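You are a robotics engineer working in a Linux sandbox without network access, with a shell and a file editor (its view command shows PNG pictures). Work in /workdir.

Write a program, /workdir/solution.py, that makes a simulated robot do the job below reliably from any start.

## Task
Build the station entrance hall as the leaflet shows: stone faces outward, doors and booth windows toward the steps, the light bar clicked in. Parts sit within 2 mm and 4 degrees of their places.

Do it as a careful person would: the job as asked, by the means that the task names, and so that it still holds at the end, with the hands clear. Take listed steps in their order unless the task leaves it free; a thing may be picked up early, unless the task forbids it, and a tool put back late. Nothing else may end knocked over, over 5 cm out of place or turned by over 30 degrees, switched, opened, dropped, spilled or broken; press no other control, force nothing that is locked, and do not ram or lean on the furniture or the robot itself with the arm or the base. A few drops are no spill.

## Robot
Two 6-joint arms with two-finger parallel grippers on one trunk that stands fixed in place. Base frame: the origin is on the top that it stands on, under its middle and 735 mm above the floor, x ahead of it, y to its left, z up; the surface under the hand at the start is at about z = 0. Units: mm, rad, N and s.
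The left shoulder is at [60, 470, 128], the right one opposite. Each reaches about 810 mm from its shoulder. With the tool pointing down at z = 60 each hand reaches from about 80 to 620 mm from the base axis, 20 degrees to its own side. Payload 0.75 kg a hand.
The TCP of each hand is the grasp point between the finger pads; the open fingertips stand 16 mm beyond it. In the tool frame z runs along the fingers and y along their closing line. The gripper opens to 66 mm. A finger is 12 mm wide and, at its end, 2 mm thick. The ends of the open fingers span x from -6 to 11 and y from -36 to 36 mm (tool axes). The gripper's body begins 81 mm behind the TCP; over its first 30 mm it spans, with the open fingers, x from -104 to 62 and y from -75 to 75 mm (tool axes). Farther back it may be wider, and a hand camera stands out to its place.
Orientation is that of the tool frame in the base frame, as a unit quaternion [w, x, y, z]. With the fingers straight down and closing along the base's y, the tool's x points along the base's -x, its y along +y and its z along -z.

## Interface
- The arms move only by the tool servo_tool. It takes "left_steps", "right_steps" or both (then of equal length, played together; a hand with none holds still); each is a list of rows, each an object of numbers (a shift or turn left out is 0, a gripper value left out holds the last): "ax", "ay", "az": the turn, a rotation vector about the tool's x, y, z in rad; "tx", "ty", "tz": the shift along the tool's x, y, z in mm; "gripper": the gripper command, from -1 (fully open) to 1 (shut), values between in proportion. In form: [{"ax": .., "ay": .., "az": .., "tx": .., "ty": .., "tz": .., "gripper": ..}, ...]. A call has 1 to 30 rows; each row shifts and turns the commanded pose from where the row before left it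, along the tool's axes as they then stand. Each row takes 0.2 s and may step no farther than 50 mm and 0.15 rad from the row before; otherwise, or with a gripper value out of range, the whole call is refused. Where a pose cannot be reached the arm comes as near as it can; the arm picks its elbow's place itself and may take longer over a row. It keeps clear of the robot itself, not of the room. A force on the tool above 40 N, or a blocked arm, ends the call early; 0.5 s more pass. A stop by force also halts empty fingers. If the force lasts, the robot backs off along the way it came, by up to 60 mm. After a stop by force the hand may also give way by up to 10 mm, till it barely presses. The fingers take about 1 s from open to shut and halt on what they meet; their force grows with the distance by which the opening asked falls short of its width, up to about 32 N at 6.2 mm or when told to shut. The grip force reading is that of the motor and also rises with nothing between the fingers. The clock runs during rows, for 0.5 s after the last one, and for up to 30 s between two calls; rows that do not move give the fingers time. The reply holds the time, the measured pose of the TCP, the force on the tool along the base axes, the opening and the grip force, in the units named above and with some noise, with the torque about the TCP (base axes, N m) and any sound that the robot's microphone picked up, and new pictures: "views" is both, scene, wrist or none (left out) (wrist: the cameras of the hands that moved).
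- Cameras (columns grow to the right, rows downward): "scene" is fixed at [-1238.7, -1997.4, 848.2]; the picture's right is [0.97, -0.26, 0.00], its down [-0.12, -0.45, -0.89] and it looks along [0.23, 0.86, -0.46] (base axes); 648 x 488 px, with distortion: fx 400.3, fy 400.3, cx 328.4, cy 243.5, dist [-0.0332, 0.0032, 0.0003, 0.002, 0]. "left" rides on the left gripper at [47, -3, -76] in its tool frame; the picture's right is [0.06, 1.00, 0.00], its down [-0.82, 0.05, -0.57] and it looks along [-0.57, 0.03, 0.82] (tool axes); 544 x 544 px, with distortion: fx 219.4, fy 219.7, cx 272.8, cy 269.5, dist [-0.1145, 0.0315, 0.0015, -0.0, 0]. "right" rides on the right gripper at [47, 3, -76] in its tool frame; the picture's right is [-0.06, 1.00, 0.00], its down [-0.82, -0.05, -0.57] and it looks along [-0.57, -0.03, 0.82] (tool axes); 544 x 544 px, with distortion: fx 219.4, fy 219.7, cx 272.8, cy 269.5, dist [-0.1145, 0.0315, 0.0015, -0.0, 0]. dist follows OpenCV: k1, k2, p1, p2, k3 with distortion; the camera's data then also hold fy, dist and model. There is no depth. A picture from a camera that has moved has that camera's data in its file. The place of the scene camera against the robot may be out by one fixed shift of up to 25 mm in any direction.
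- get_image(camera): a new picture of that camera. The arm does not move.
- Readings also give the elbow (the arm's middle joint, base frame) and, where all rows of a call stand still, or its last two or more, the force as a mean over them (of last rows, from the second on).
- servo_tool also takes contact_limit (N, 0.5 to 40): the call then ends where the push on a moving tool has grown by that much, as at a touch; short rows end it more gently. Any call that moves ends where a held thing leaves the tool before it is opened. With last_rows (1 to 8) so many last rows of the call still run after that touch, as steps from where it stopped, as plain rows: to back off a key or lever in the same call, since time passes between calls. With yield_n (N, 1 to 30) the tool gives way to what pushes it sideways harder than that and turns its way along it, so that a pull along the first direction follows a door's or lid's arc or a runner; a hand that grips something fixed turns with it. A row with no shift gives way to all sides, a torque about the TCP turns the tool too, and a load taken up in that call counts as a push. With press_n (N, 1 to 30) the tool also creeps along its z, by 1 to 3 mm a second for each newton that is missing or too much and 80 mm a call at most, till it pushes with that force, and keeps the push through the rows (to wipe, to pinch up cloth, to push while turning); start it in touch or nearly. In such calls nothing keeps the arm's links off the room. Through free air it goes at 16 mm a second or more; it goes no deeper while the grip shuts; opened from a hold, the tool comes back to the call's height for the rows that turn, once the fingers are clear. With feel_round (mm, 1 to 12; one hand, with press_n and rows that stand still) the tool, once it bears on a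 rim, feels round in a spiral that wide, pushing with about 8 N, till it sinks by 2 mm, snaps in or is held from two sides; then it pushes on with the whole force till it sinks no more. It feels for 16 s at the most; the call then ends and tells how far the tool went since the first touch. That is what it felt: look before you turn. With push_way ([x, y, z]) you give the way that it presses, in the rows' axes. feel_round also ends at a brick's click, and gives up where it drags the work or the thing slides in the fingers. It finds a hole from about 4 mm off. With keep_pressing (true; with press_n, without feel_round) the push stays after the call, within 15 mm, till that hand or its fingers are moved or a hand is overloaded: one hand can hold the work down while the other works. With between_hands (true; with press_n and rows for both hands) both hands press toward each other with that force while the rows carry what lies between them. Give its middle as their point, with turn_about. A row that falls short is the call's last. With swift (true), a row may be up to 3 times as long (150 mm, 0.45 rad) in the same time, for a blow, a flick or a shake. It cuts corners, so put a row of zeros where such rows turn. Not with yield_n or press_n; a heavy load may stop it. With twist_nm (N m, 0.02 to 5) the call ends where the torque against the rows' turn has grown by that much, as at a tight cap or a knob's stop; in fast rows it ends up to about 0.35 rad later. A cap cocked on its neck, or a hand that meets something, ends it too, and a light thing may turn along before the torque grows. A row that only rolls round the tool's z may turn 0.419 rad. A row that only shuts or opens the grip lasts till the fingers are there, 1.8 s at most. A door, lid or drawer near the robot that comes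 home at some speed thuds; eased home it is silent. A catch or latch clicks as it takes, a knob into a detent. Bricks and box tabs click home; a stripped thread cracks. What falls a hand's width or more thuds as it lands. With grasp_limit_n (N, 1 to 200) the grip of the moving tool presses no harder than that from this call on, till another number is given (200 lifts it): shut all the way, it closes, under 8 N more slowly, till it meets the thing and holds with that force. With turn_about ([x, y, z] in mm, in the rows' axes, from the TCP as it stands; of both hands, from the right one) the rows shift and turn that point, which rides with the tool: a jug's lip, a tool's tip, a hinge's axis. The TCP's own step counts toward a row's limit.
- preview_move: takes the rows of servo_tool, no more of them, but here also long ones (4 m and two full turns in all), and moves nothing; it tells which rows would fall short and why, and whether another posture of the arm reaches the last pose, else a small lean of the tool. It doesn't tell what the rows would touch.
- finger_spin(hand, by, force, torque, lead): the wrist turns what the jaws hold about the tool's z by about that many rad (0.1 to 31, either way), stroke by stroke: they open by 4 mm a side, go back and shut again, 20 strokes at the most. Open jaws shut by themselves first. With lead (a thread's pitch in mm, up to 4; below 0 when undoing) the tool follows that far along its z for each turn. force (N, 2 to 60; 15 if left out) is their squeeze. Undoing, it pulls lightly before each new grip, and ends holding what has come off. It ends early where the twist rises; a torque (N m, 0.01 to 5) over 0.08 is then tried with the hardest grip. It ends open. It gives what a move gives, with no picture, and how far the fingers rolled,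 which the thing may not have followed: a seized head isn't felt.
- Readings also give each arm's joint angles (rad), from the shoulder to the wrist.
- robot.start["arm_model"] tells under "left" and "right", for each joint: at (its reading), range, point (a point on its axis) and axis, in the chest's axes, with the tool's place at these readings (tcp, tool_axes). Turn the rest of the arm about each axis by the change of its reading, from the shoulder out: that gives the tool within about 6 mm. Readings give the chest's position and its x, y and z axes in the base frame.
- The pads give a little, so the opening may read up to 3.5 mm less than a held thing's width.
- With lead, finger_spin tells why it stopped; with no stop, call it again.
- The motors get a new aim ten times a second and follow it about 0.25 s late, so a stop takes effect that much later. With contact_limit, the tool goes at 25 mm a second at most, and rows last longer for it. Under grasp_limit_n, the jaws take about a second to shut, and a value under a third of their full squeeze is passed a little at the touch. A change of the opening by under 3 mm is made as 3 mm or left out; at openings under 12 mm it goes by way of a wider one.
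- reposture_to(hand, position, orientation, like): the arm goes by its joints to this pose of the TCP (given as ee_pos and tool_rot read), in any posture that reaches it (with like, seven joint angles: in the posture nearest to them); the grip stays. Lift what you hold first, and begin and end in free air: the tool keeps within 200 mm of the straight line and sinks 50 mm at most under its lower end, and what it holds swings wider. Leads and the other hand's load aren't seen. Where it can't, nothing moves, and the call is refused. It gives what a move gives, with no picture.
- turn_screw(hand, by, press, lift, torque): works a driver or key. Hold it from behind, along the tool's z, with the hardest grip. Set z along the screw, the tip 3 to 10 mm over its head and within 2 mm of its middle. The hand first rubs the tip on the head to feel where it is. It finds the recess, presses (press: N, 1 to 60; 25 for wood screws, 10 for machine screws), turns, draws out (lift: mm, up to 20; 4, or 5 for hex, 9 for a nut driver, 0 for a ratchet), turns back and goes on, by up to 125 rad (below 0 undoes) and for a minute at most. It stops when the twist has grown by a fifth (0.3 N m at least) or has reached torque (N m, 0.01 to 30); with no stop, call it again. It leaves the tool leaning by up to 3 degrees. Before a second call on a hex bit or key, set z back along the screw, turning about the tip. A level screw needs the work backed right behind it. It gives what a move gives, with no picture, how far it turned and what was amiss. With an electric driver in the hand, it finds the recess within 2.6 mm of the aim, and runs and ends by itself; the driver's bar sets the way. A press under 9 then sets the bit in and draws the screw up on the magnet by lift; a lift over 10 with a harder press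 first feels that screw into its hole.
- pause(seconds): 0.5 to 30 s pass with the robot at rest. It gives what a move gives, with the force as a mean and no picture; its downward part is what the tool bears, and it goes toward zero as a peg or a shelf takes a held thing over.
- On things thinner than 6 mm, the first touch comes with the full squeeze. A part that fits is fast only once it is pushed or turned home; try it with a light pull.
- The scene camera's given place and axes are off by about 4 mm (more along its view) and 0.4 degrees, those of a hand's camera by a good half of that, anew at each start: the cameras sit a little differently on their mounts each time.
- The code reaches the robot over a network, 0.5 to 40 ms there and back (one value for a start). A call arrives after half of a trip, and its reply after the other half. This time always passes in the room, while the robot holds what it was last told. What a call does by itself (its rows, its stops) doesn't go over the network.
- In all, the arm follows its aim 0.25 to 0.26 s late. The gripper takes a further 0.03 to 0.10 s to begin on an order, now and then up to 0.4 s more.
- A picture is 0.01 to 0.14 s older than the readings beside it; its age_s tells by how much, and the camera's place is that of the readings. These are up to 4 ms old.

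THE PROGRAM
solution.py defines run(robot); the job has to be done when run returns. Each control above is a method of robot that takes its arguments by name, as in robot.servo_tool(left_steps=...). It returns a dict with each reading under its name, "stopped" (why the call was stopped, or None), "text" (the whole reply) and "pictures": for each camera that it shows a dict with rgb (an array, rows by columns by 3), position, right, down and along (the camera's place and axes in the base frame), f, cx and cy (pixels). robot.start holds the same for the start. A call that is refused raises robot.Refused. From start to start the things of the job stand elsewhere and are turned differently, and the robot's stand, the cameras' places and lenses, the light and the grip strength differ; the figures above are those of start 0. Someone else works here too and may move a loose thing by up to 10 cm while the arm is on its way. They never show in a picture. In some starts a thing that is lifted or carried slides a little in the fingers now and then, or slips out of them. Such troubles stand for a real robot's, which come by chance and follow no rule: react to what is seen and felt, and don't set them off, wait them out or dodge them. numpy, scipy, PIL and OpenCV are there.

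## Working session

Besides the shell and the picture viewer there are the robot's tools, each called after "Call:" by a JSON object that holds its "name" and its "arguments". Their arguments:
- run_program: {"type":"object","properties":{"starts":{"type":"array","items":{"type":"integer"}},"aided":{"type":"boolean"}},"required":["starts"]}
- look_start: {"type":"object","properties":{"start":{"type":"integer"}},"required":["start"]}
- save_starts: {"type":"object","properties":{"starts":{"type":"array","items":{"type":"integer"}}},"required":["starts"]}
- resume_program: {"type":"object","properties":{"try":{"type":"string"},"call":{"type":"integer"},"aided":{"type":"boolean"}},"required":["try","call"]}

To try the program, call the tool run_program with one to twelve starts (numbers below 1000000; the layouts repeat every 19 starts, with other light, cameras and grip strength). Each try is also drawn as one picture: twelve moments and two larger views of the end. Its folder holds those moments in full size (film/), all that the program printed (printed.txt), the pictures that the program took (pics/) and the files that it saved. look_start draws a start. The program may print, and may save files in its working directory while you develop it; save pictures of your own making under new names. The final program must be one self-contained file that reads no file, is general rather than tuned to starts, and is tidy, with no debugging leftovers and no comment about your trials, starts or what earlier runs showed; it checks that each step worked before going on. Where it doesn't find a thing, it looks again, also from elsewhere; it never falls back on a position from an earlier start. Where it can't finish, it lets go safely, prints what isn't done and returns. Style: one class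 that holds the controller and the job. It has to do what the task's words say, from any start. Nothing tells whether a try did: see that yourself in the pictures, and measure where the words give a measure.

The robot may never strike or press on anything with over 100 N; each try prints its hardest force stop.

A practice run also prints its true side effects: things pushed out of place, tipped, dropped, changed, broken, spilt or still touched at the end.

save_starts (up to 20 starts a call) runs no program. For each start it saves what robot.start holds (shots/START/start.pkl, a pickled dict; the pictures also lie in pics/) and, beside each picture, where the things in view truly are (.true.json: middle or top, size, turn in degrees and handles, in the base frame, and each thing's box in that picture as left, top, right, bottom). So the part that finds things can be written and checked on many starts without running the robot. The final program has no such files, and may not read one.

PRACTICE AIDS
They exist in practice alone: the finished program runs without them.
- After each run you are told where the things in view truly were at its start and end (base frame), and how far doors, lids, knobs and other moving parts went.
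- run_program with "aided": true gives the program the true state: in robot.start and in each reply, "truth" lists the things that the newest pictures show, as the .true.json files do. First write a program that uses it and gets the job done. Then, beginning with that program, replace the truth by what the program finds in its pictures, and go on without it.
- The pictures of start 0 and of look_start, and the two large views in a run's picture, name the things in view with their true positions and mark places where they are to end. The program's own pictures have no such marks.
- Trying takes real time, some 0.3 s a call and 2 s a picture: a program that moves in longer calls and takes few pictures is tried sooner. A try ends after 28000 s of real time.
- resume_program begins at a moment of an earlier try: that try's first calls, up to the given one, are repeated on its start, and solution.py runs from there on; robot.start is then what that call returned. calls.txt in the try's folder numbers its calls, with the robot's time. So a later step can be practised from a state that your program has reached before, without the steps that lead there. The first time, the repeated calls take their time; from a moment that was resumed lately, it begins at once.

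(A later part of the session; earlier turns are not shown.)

Call:
{"name": "run_program", "arguments": {"starts": [110,111,112,113,114,115,116,117,118,119]}}

```text
start 110: the program ran to its end; ended at 1362 s after 913 calls; force stops 0; side effects: none; picture: runs/046_start110/film.png
truly, at the start (base frame, mm): window wall middle [405.0, -65.0, 59.0], turned -90.0 degrees; door wall middle [350.0, -65.0, 59.0], turned -90.0 degrees; short side wall middle [295.0, -15.0, 59.0], turned -90.0 degrees; short side wall middle [295.0, -115.0, 59.0], turned -90.0 degrees; double bench middle [144.0, -328.0, 9.0], turned 99.0 degrees; ticket booth middle [146.0, -249.0, 18.0], turned -76.0 degrees; column middle [235.0, 35.0, 62.0], turned -90.0 degrees; column middle [235.0, -5.0, 62.0], turned -90.0 degrees; column middle [235.0, -45.0, 62.0], turned -90.0 degrees; column middle [235.0, -85.0, 62.0], turned -90.0 degrees; column middle [235.0, -125.0, 62.0], turned -90.0 degrees; column middle [235.0, -165.0, 62.0], turned -90.0 degrees; ceiling frame middle [247.0, -516.0, 20.0], turned -107.0 degrees; gabled roof middle [430.0, -550.0, 31.0], turned -90.0 degrees; dome middle [475.0, -412.0, 24.0], turned -90.0 degrees; light bar middle [458.0, -300.0, 13.0], turned -90.0 degrees
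truly, at the end (base frame, mm): window wall middle [402.0, -300.0, 66.0], turned 90.0 degrees; door wall middle [338.0, -300.0, 66.0], turned -90.0 degrees; short side wall middle [369.0, -380.0, 66.0], turned 0.0 degrees; short side wall middle [370.0, -219.0, 66.0], turned -180.0 degrees; column middle [304.0, -219.0, 69.0], turned -180.0 degrees; column middle [304.0, -252.0, 69.0], turned 90.0 degrees; column middle [303.0, -284.0, 69.0], turned -90.0 degrees; column middle [303.0, -316.0, 69.0], turned 90.0 degrees; column middle [303.0, -348.0, 69.0], turned -90.0 degrees; column middle [304.0, -380.0, 69.0], turned -180.0 degrees; ceiling frame middle [352.0, -300.0, 127.0], turned -90.0 degrees; gabled roof middle [352.0, -300.0, 155.0], turned -90.0 degrees; clock turret middle [352.0, -300.0, 193.0], turned -90.0 degrees; dome middle [352.0, -300.0, 223.0], turned 135.0 degrees; stepped podium middle [343.0, -300.0, 15.0], turned -90.0 degrees; green project board middle [450.0, -300.0, 8.0], turned -90.0 degrees

start 111: the program ran to its end; ended at 1655 s after 1061 calls; force stops 0; side effects: none; picture: runs/046_start111/film.png
truly, at the start (base frame, mm): window wall middle [405.0, 35.0, 59.0], turned -90.0 degrees; door wall middle [350.0, 35.0, 59.0], turned -90.0 degrees; short side wall middle [295.0, 85.0, 59.0], turned -90.0 degrees; short side wall middle [295.0, -15.0, 59.0], turned -90.0 degrees; double bench middle [181.0, -413.0, 15.0], turned 0.0 degrees; ticket booth middle [129.0, -177.0, 18.0], turned 51.0 degrees; column middle [235.0, 135.0, 62.0], turned -90.0 degrees; column middle [235.0, 95.0, 62.0], turned -90.0 degrees; column middle [235.0, 55.0, 62.0], turned -90.0 degrees; column middle [235.0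, 15.0, 62.0], turned -90.0 degrees; column middle [235.0, -25.0, 62.0], turned -90.0 degrees; column middle [235.0, -65.0, 62.0], turned -90.0 degrees; ceiling frame middle [275.0, -435.0, 20.0], turned -90.0 degrees; gabled roof middle [430.0, -450.0, 31.0], turned -90.0 degrees; clock turret middle [285.0, -72.0, 31.0], turned -81.0 degrees; dome middle [440.0, -332.0, 24.0], turned -14.0 degrees
truly, at the end (base frame, mm): window wall middle [402.0, -200.0, 66.0], turned 90.0 degrees; door wall middle [338.0, -199.0, 66.0], turned -90.0 degrees; short side wall middle [370.0, -280.0, 66.0], turned 0.0 degrees; short side wall middle [370.0, -120.0, 66.0], turned 180.0 degrees; column middle [304.0, -120.0, 69.0], turned 90.0 degrees; column middle [304.0, -152.0, 69.0], turned 90.0 degrees; column middle [304.0, -184.0, 69.0], turned -90.0 degrees; column middle [304.0, -216.0, 69.0], turned 90.0 degrees; column middle [303.0, -248.0, 69.0], turned -90.0 degrees; column middle [303.0, -280.0, 69.0], turned 180.0 degrees; ceiling frame middle [352.0, -201.0, 127.0], turned -90.0 degrees; gabled roof middle [352.0, -201.0, 155.0], turned 90.0 degrees; clock turret middle [352.0, -201.0, 193.0], turned 0.0 degrees; dome middle [352.0, -201.0, 223.0], turned -12.0 degrees; stepped podium middle [343.0, -200.0, 15.0], turned -90.0 degrees; green project board middle [450.0, -200.0, 8.0], turned -90.0 degrees

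start 112: the program ran to its end; ended at 2194 s after 2053 calls; force stops 0; side effects: none; picture: runs/046_start112/film.png
truly, at the start (base frame, mm): window wall middle [405.0, 35.0, 59.0], turned -90.0 degrees; door wall middle [350.0, 35.0, 59.0], turned -90.0 degrees; short side wall middle [295.0, 85.0, 59.0], turned -90.0 degrees; double bench middle [111.0, -97.0, 9.0], turned 179.0 degrees; short side wall middle [295.0, -15.0, 59.0], turned -90.0 degrees; column middle [235.0, 135.0, 62.0], turned -90.0 degrees; column middle [235.0, 95.0, 62.0], turned -90.0 degrees; column middle [235.0, 55.0, 62.0], turned -90.0 degrees; column middle [235.0, 15.0, 62.0], turned -90.0 degrees; column middle [235.0, -25.0, 62.0], turned -90.0 degrees; column middle [235.0, -65.0, 62.0], turned -90.0 degrees; ceiling frame middle [275.0, -435.0, 20.0], turned -90.0 degrees; gabled roof middle [456.0, -531.0, 31.0], turned 155.0 degrees; clock turret middle [366.0, 173.0, 31.0], turned 158.0 degrees; light bar middle [458.0, -200.0, 13.0], turned -90.0 degrees; stepped podium middle [343.0, -200.0, 15.0], turned -90.0 degrees
truly, at the end (base frame, mm): window wall middle [412.0, 40.0, 59.0], turned -89.0 degrees; door wall middle [357.0, 39.0, 59.0], turned -89.0 degrees; short side wall middle [302.0, 88.0, 59.0], turned -89.0 degrees; double bench middle [156.0, -108.0, 9.0], turned 89.0 degrees; short side wall middle [303.0, -12.0, 59.0], turned -89.0 degrees; double bench middle [103.0, -359.0, 9.0], turned -26.0 degrees; column middle [241.0, 137.0, 62.0], turned -89.0 degrees; column middle [241.0, 97.0, 62.0], turned -89.0 degrees; column middle [242.0, 57.0, 62.0], turned -89.0 degrees; column middle [243.0, 17.0, 62.0], turned -89.0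 degrees; column middle [244.0, -23.0, 62.0], turned -89.0 degrees; column middle [244.0, -63.0, 62.0], turned -89.0 degrees; ceiling frame middle [290.0, -432.0, 20.0], turned -89.0 degrees; gabled roof middle [473.0, -525.0, 31.0], turned 156.0 degrees; clock turret middle [371.0, 177.0, 31.0], turned 159.0 degrees; dome middle [244.0, -312.0, 24.0], turned -9.0 degrees
Setback: the bench does not go into its place.
Setback: the bench does not go into its place.
Setback: the bench does not go into its place.
Setback: the bench does not go into its place.
Setback: the bench does not go into its place.
Setback: the bench has not stayed in its place.
Setback: the bench does not go into its place.
Setback: the bench does not go into its place.
Setback: the bench does not go into its place.
Setback: the bench does not go into its place.
Setback: the bench does not go into its place.
Setback: the bench does not go into its place.
Not done: the bench is not in its place.
Not done: the bench is not in its place.
Not done: the booth is not in its place.
Not done: the window wall is not in its place.
Not done: the side wall is not in its place.
Not done: the side wall is not in its place.
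Not done: the door wall is not in its place.
Not done: the column is not in its place.
Not done: the column is not in its place.
Not done: the column is not in its place.
Not done: the column is not in its place.
Not done: the column is not in its place.
Not done: the column is not in its place.
Not done: the ceiling frame is not in its place.
Not done: the light bar is not in its place.
Not done: the roof is not in its place.
Not done: the turret is not in its place.
Not done: the dome is not in its place.

start 113: the program ran to its end; ended at 1843 s after 1292 calls; force stops 0; side effects: none; picture: runs/046_start113/film.png
truly, at the start (base frame, mm): window wall middle [405.0, 35.0, 59.0], turned -90.0 degrees; door wall middle [350.0, 35.0, 59.0], turned -90.0 degrees; short side wall middle [295.0, 85.0, 59.0], turned -90.0 degrees; double bench middle [166.0, -71.0, 9.0], turned -88.0 degrees; short side wall middle [295.0, -15.0, 59.0], turned -90.0 degrees; double bench middle [97.0, -328.0, 9.0], turned 103.0 degrees; ticket booth middle [105.0, -74.0, 18.0], turned -54.0 degrees; column middle [235.0, 135.0, 62.0], turned -90.0 degrees; column middle [235.0, 95.0, 62.0], turned -90.0 degrees; column middle [235.0, 55.0, 62.0], turned -90.0 degrees; column middle [235.0, 15.0, 62.0], turned -90.0 degrees; column middle [235.0, -25.0, 62.0], turned -90.0 degrees; column middle [235.0, -65.0, 62.0], turned -90.0 degrees; ceiling frame middle [275.0, -435.0, 20.0], turned -90.0 degrees; gabled roof middle [430.0, -450.0, 31.0], turned -90.0 degrees; clock turret middle [459.0, -76.0, 31.0], turned -180.0 degrees
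truly, at the end (base frame, mm): window wall middle [402.0, -200.0, 66.0], turned 90.0 degrees; door wall middle [338.0, -200.0, 66.0], turned -90.0 degrees; short side wall middle [370.0, -280.0, 66.0], turned 0.0 degrees; short side wall middle [370.0, -120.0, 66.0], turned -180.0 degrees; ticket booth middle [382.0, -200.0, 34.0], turned -90.0 degrees; column middle [235.0, 135.0, 62.0], turned -90.0 degrees; column middle [235.0, 95.0, 62.0], turned -90.0 degrees; column middle [235.0, 55.0, 62.0], turned -90.0 degrees; column middle [304.0, -216.0, 69.0], turned 0.0 degrees; column middle [278.0, -283.0, 23.0], turned 72.0 degrees; column middle [304.0, -281.0, 69.0], turned -90.0 degrees; ceiling frame middle [272.0, -454.0, 20.0], turned 88.0 degrees; gabled roof middle [430.0, -450.0, 31.0], turned -90.0 degrees; clock turret middle [459.0, -76.0, 31.0], turned -180.0 degrees; light bar middle [149.0, -166.0, 4.0], turned -92.0 degrees; stepped podium middle [343.0, -200.0, 15.0], turned -90.0 degrees
Setback: the column does not go into its place.
Setback: the column has been knocked.
Setback: the column has been knocked.
Setback: the fingers did not get hold of the column.
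Setback: the arm was stopped on its way: stopped in row 1 (right hand): the held thing left the tool; the commanded pose is now the measured one.
Setback: the ceiling frame is no longer where it was.
Setback: no grip was found for the column.
Setback: no grip was found for the column.
Setback: no grip was found for the column.
Setback: no grip was found for the column.
Setback: no grip was found for the column.
Setback: no grip was found for the column.
Setback: no grip was found for the column.
Setback: no grip was found for the column.
Setback: no grip was found for the column.
Setback: no grip was found for the column.
Not done: the column is not in its place.
Not done: the column is not in its place.
Not done: the column is not in its place.
Not done: the column is not in its place.
Not done: the ceiling frame is not in its place.
Not done: the light bar is not in its place.
Not done: the roof is not in its place.
Not done: the turret is not in its place.
Not done: the dome is not in its place.

start 114: the program ran to its end; ended at 1544 s after 1060 calls; force stops 0; side effects: none; picture: runs/046_start114/film.png
truly, at the start (base frame, mm): window wall middle [405.0, 35.0, 59.0], turned -90.0 degrees; door wall middle [350.0, 35.0, 59.0], turned -90.0 degrees; short side wall middle [295.0, 85.0, 59.0], turned -90.0 degrees; double bench middle [133.0, 17.0, 9.0], turned 179.0 degrees; short side wall middle [295.0, -15.0, 59.0], turned -90.0 degrees; double bench middle [218.0, -311.0, 18.0], turned 143.0 degrees; ticket booth middle [229.0, -152.0, 27.0], turned 142.0 degrees; column middle [235.0, 135.0, 62.0], turned -90.0 degrees; column middle [235.0, 95.0, 62.0], turned -90.0 degrees; column middle [235.0, 55.0, 62.0], turned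 -90.0 degrees; column middle [235.0, 15.0, 62.0], turned -90.0 degrees; column middle [235.0, -25.0, 62.0], turned -90.0 degrees; column middle [235.0, -65.0, 62.0], turned -90.0 degrees; ceiling frame middle [275.0, -435.0, 20.0], turned -90.0 degrees; gabled roof middle [430.0, -450.0, 31.0], turned -90.0 degrees; clock turret middle [469.0, -153.0, 31.0], turned 145.0 degrees
truly, at the end (base frame, mm): window wall middle [402.0, -200.0, 66.0], turned 90.0 degrees; door wall middle [338.0, -199.0, 66.0], turned -90.0 degrees; short side wall middle [370.0, -279.0, 66.0], turned 0.0 degrees; short side wall middle [370.0, -119.0, 66.0], turned 180.0 degrees; column middle [304.0, -119.0, 69.0], turned 89.0 degrees; column middle [304.0, -151.0, 69.0], turned 90.0 degrees; column middle [304.0, -183.0, 69.0], turned -90.0 degrees; column middle [304.0, -215.0, 69.0], turned 90.0 degrees; column middle [304.0, -248.0, 69.0], turned 90.0 degrees; column middle [304.0, -280.0, 69.0], turned 180.0 degrees; ceiling frame middle [352.0, -200.0, 127.0], turned -90.0 degrees; gabled roof middle [353.0, -200.0, 155.0], turned -90.0 degrees; clock turret middle [353.0, -200.0, 193.0], turned -90.0 degrees; dome middle [353.0, -200.0, 223.0], turned -67.0 degrees; stepped podium middle [343.0, -199.0, 15.0], turned -90.0 degrees; green project board middle [450.0, -200.0, 8.0], turned -90.0 degrees

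start 115: the program ran to its end; ended at 1475 s after 987 calls; force stops 0; side effects: none; picture: runs/046_start115/film.png
truly, at the start (base frame, mm): window wall middle [405.0, 35.0, 59.0], turned -90.0 degrees; door wall middle [350.0, 35.0, 59.0], turned -90.0 degrees; short side wall middle [295.0, 85.0, 59.0], turned -90.0 degrees; short side wall middle [295.0, -15.0, 59.0], turned -90.0 degrees; double bench middle [221.0, -244.0, 18.0], turned -32.0 degrees; ticket booth middle [131.0, -203.0, 18.0], turned 57.0 degrees; column middle [235.0, 135.0, 62.0], turned -90.0 degrees; column middle [235.0, 95.0, 62.0], turned -90.0 degrees; column middle [235.0, 55.0, 62.0], turned -90.0 degrees; column middle [235.0, 15.0, 62.0], turned -90.0 degrees; column middle [235.0, -25.0, 62.0], turned -90.0 degrees; column middle [235.0, -65.0, 62.0], turned -90.0 degrees; ceiling frame middle [283.0, -474.0, 20.0], turned 93.0 degrees; gabled roof middle [474.0, -539.0, 31.0], turned -40.0 degrees; clock turret middle [312.0, -70.0, 31.0], turned -68.0 degrees; dome middle [470.0, -408.0, 24.0], turned -102.0 degrees
truly, at the end (base frame, mm): window wall middle [401.0, -200.0, 66.0], turned 90.0 degrees; door wall middle [337.0, -200.0, 66.0], turned -90.0 degrees; short side wall middle [369.0, -280.0, 66.0], turned 0.0 degrees; short side wall middle [369.0, -120.0, 66.0], turned 180.0 degrees; column middle [303.0, -120.0, 69.0], turned 89.0 degrees; column middle [303.0, -152.0, 69.0], turned 90.0 degrees; column middle [303.0, -184.0, 69.0], turned -90.0 degrees; column middle [303.0, -216.0, 69.0], turned -90.0 degrees; column middle [303.0, -248.0, 69.0], turned -90.0 degrees; column middle [303.0, -280.0, 69.0], turned -180.0 degrees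; ceiling frame middle [351.0, -201.0, 127.0], turned -90.0 degrees; gabled roof middle [351.0, -201.0, 155.0], turned 90.0 degrees; clock turret middle [351.0, -201.0, 193.0], turned -90.0 degrees; dome middle [351.0, -201.0, 223.0], turned -29.0 degrees; stepped podium middle [342.0, -200.0, 15.0], turned -90.0 degrees; green project board middle [450.0, -200.0, 8.0], turned -90.0 degrees
Setback: no grip was found for the bench.

start 116: the program ran to its end; ended at 1367 s after 840 calls; force stops 0; side effects: none; picture: runs/046_start116/film.png
truly, at the start (base frame, mm): window wall middle [405.0, 35.0, 59.0], turned -90.0 degrees; door wall middle [350.0, 35.0, 59.0], turned -90.0 degrees; short side wall middle [295.0, 85.0, 59.0], turned -90.0 degrees; double bench middle [183.0, -33.0, 15.0], turned -16.0 degrees; short side wall middle [295.0, -15.0, 59.0], turned -90.0 degrees; ticket booth middle [55.0, -101.0, 18.0], turned -177.0 degrees; column middle [235.0, 135.0, 62.0], turned -90.0 degrees; column middle [235.0, 95.0, 62.0], turned -90.0 degrees; column middle [235.0, 55.0, 62.0], turned -90.0 degrees; column middle [235.0, 15.0, 62.0], turned -90.0 degrees; column middle [235.0, -25.0, 62.0], turned -90.0 degrees; column middle [235.0, -65.0, 62.0], turned -90.0 degrees; ceiling frame middle [268.0, -415.0, 20.0], turned 77.0 degrees; gabled roof middle [430.0, -450.0, 31.0], turned -90.0 degrees; clock turret middle [467.0, 52.0, 31.0], turned -75.0 degrees; dome middle [438.0, -323.0, 24.0], turned 99.0 degrees
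truly, at the end (base frame, mm): window wall middle [401.0, -200.0, 66.0], turned 90.0 degrees; door wall middle [338.0, -200.0, 66.0], turned -90.0 degrees; short side wall middle [370.0, -280.0, 66.0], turned 0.0 degrees; short side wall middle [370.0, -120.0, 66.0], turned 180.0 degrees; ticket booth middle [381.0, -200.0, 34.0], turned -90.0 degrees; column middle [235.0, 135.0, 62.0], turned -90.0 degrees; column middle [320.0, -193.0, 29.0], turned 4.0 degrees; column middle [204.0, -219.0, 15.0], turned 48.0 degrees; column middle [256.0, -277.0, 27.0], turned 6.0 degrees; column middle [214.0, -234.0, 62.0], turned 1.0 degrees; column middle [212.0, -167.0, 62.0], turned -89.0 degrees; ceiling frame middle [269.0, -414.0, 20.0], turned 76.0 degrees; gabled roof middle [430.0, -450.0, 31.0], turned -90.0 degrees; clock turret middle [467.0, 52.0, 31.0], turned -75.0 degrees; dome middle [438.0, -323.0, 24.0], turned 99.0 degrees; light bar middle [126.0, -144.0, 4.0], turned 61.0 degrees
Setback: the column has not stayed in its place.
Setback: the column has been knocked.
Setback: the column has been knocked.
Setback: the column has been knocked.
Setback: the column has been knocked.
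Setback: no grip was found for the column.
Setback: no grip was found for the column.
Setback: no grip was found for the column.
Setback: no grip was found for the column.
Setback: no grip was found for the column.
Setback: no grip was found for the column.
Setback: no grip was found for the column.
Not done: the column is not in its place.
Not done: the column is not in its place.
Not done: the column is not in its place.
Not done: the column is not in its place.
Not done: the column is not in its place.
Not done: the column is not in its place.
Not done: the ceiling frame is not in its place.
Not done: the light bar is not in its place.
Not done: the roof is not in its place.
Not done: the turret is not in its place.
Not done: the dome is not in its place.

start 117: the program ran to its end; ended at 1528 s after 1034 calls; force stops 0; side effects: none; picture: runs/046_start117/film.png
truly, at the start (base frame, mm): window wall middle [405.0, 35.0, 59.0], turned -90.0 degrees; door wall middle [350.0, 35.0, 59.0], turned -90.0 degrees; short side wall middle [295.0, 85.0, 59.0], turned -90.0 degrees; double bench middle [152.0, -70.0, 9.0], turned 110.0 degrees; short side wall middle [295.0, -15.0, 59.0], turned -90.0 degrees; double bench middle [218.0, -293.0, 18.0], turned -105.0 degrees; ticket booth middle [247.0, -118.0, 27.0], turned 96.0 degrees; column middle [235.0, 135.0, 62.0], turned -90.0 degrees; column middle [235.0, 95.0, 62.0], turned -90.0 degrees; column middle [235.0, 55.0, 62.0], turned -90.0 degrees; column middle [235.0, 15.0, 62.0], turned -90.0 degrees; column middle [235.0, -25.0, 62.0], turned -90.0 degrees; column middle [235.0, -65.0, 62.0], turned -90.0 degrees; ceiling frame middle [274.0, -512.0, 20.0], turned -89.0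 degrees; gabled roof middle [431.0, -429.0, 31.0], turned -96.0 degrees; clock turret middle [150.0, -149.0, 13.0], turned -178.0 degrees
truly, at the end (base frame, mm): window wall middle [402.0, -199.0, 66.0], turned 90.0 degrees; door wall middle [337.0, -200.0, 66.0], turned -90.0 degrees; short side wall middle [370.0, -279.0, 66.0], turned 0.0 degrees; short side wall middle [369.0, -120.0, 66.0], turned -180.0 degrees; column middle [303.0, -120.0, 69.0], turned 90.0 degrees; column middle [303.0, -152.0, 69.0], turned 90.0 degrees; column middle [303.0, -184.0, 69.0], turned -90.0 degrees; column middle [303.0, -216.0, 69.0], turned 90.0 degrees; column middle [303.0, -248.0, 69.0], turned 90.0 degrees; column middle [303.0, -280.0, 69.0], turned 180.0 degrees; ceiling frame middle [352.0, -200.0, 127.0], turned -90.0 degrees; gabled roof middle [352.0, -200.0, 155.0], turned -90.0 degrees; clock turret middle [352.0, -200.0, 193.0], turned 0.0 degrees; dome middle [352.0, -200.0, 223.0], turned 173.0 degrees; stepped podium middle [343.0, -200.0, 15.0], turned -90.0 degrees; green project board middle [450.0, -200.0, 8.0], turned -90.0 degrees
Setback: the door wall does not sit well in the fingers.

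start 118: the program ran to its end; ended at 1417 s after 952 calls; force stops 0; side effects: none; picture: runs/046_start118/film.png
truly, at the start (base frame, mm): window wall middle [405.0, 35.0, 59.0], turned -90.0 degrees; door wall middle [350.0, 35.0, 59.0], turned -90.0 degrees; short side wall middle [295.0, 85.0, 59.0], turned -90.0 degrees; double bench middle [203.0, -104.0, 18.0], turned -15.0 degrees; short side wall middle [295.0, -15.0, 59.0], turned -90.0 degrees; double bench middle [101.0, -236.0, 9.0], turned 109.0 degrees; ticket booth middle [194.0, 2.0, 27.0], turned 107.0 degrees; column middle [235.0, 135.0, 62.0], turned -90.0 degrees; column middle [235.0, 95.0, 62.0], turned -90.0 degrees; column middle [235.0, 55.0, 62.0], turned -90.0 degrees; column middle [235.0, 15.0, 62.0], turned -90.0 degrees; column middle [235.0, -25.0, 62.0], turned -90.0 degrees; column middle [235.0, -65.0, 62.0], turned -90.0 degrees; ceiling frame middle [259.0, -412.0, 20.0], turned 104.0 degrees; gabled roof middle [430.0, -450.0, 31.0], turned -90.0 degrees; clock turret middle [475.0, -82.0, 31.0], turned -90.0 degrees
truly, at the end (base frame, mm): window wall middle [402.0, -199.0, 66.0], turned 90.0 degrees; door wall middle [338.0, -199.0, 66.0], turned -90.0 degrees; short side wall middle [370.0, -279.0, 66.0], turned 0.0 degrees; short side wall middle [370.0, -119.0, 66.0], turned 180.0 degrees; column middle [304.0, -119.0, 69.0], turned 90.0 degrees; column middle [304.0, -151.0, 69.0], turned 90.0 degrees; column middle [304.0, -183.0, 69.0], turned -90.0 degrees; column middle [304.0, -216.0, 69.0], turned 90.0 degrees; column middle [303.0, -247.0, 69.0], turned -90.0 degrees; column middle [303.0, -279.0, 69.0], turned 180.0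 degrees; ceiling frame middle [352.0, -200.0, 127.0], turned -90.0 degrees; gabled roof middle [352.0, -199.0, 155.0], turned 90.0 degrees; clock turret middle [352.0, -199.0, 193.0], turned 180.0 degrees; dome middle [352.0, -199.0, 223.0], turned 80.0 degrees; stepped podium middle [343.0, -199.0, 15.0], turned -90.0 degrees; green project board middle [450.0, -200.0, 8.0], turned -90.0 degrees

start 119: the program ran to its end; ended at 1430 s after 987 calls; force stops 0; side effects: none; picture: runs/046_start119/film.png
truly, at the start (base frame, mm): window wall middle [405.0, 35.0, 59.0], turned -90.0 degrees; door wall middle [350.0, 35.0, 59.0], turned -90.0 degrees; short side wall middle [295.0, 85.0, 59.0], turned -90.0 degrees; double bench middle [234.0, -189.0, 18.0], turned -17.0 degrees; short side wall middle [295.0, -15.0, 59.0], turned -90.0 degrees; ticket booth middle [135.0, -196.0, 18.0], turned 55.0 degrees; column middle [235.0, 135.0, 62.0], turned -90.0 degrees; column middle [235.0, 95.0, 62.0], turned -90.0 degrees; column middle [235.0, 55.0, 62.0], turned -90.0 degrees; column middle [235.0, 15.0, 62.0], turned -90.0 degrees; column middle [235.0, -25.0, 62.0], turned -90.0 degrees; column middle [235.0, -65.0, 62.0], turned -90.0 degrees; ceiling frame middle [275.0, -435.0, 20.0], turned -90.0 degrees; gabled roof middle [430.0, -450.0, 31.0], turned -90.0 degrees; clock turret middle [460.0, -40.0, 31.0], turned -108.0 degrees; light bar middle [458.0, -200.0, 13.0], turned -90.0 degrees
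truly, at the end (base frame, mm): window wall middle [402.0, -199.0, 66.0], turned 90.0 degrees; door wall middle [338.0, -200.0, 66.0], turned -90.0 degrees; short side wall middle [370.0, -280.0, 66.0], turned 0.0 degrees; short side wall middle [369.0, -120.0, 66.0], turned -180.0 degrees; column middle [304.0, -120.0, 69.0], turned 90.0 degrees; column middle [304.0, -152.0, 69.0], turned 90.0 degrees; column middle [304.0, -184.0, 69.0], turned 90.0 degrees; column middle [304.0, -216.0, 69.0], turned 90.0 degrees; column middle [304.0, -248.0, 69.0], turned 90.0 degrees; column middle [304.0, -280.0, 69.0], turned -180.0 degrees; ceiling frame middle [353.0, -200.0, 127.0], turned -90.0 degrees; gabled roof middle [353.0, -200.0, 155.0], turned 90.0 degrees; clock turret middle [353.0, -200.0, 193.0], turned -90.0 degrees; dome middle [353.0, -200.0, 223.0], turned 154.0 degrees; stepped podium middle [343.0, -200.0, 15.0], turned -90.0 degrees; green project board middle [450.0, -200.0, 8.0], turned -90.0 degrees
Setback: the ceiling frame is no longer where it was.
```

```bash
cd /workdir; ls; ls runs 2>/dev/null | tail -30
```

```text
__pycache__
dev
pics
runs
shots
solution.py
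src
start0
tmp
044_start100
044_start101
044_start102
044_start103
044_start104
044_start105
044_start106
044_start107
044_start108
044_start109
045_start103
045_start104
045_start109
045_start91
045_start92
045_start93
045_start94
045_start95
045_start96
045_start98
046_start110
046_start111
046_start112
046_start113
046_start114
046_start115
046_start116
046_start117
046_start118
046_start119
```

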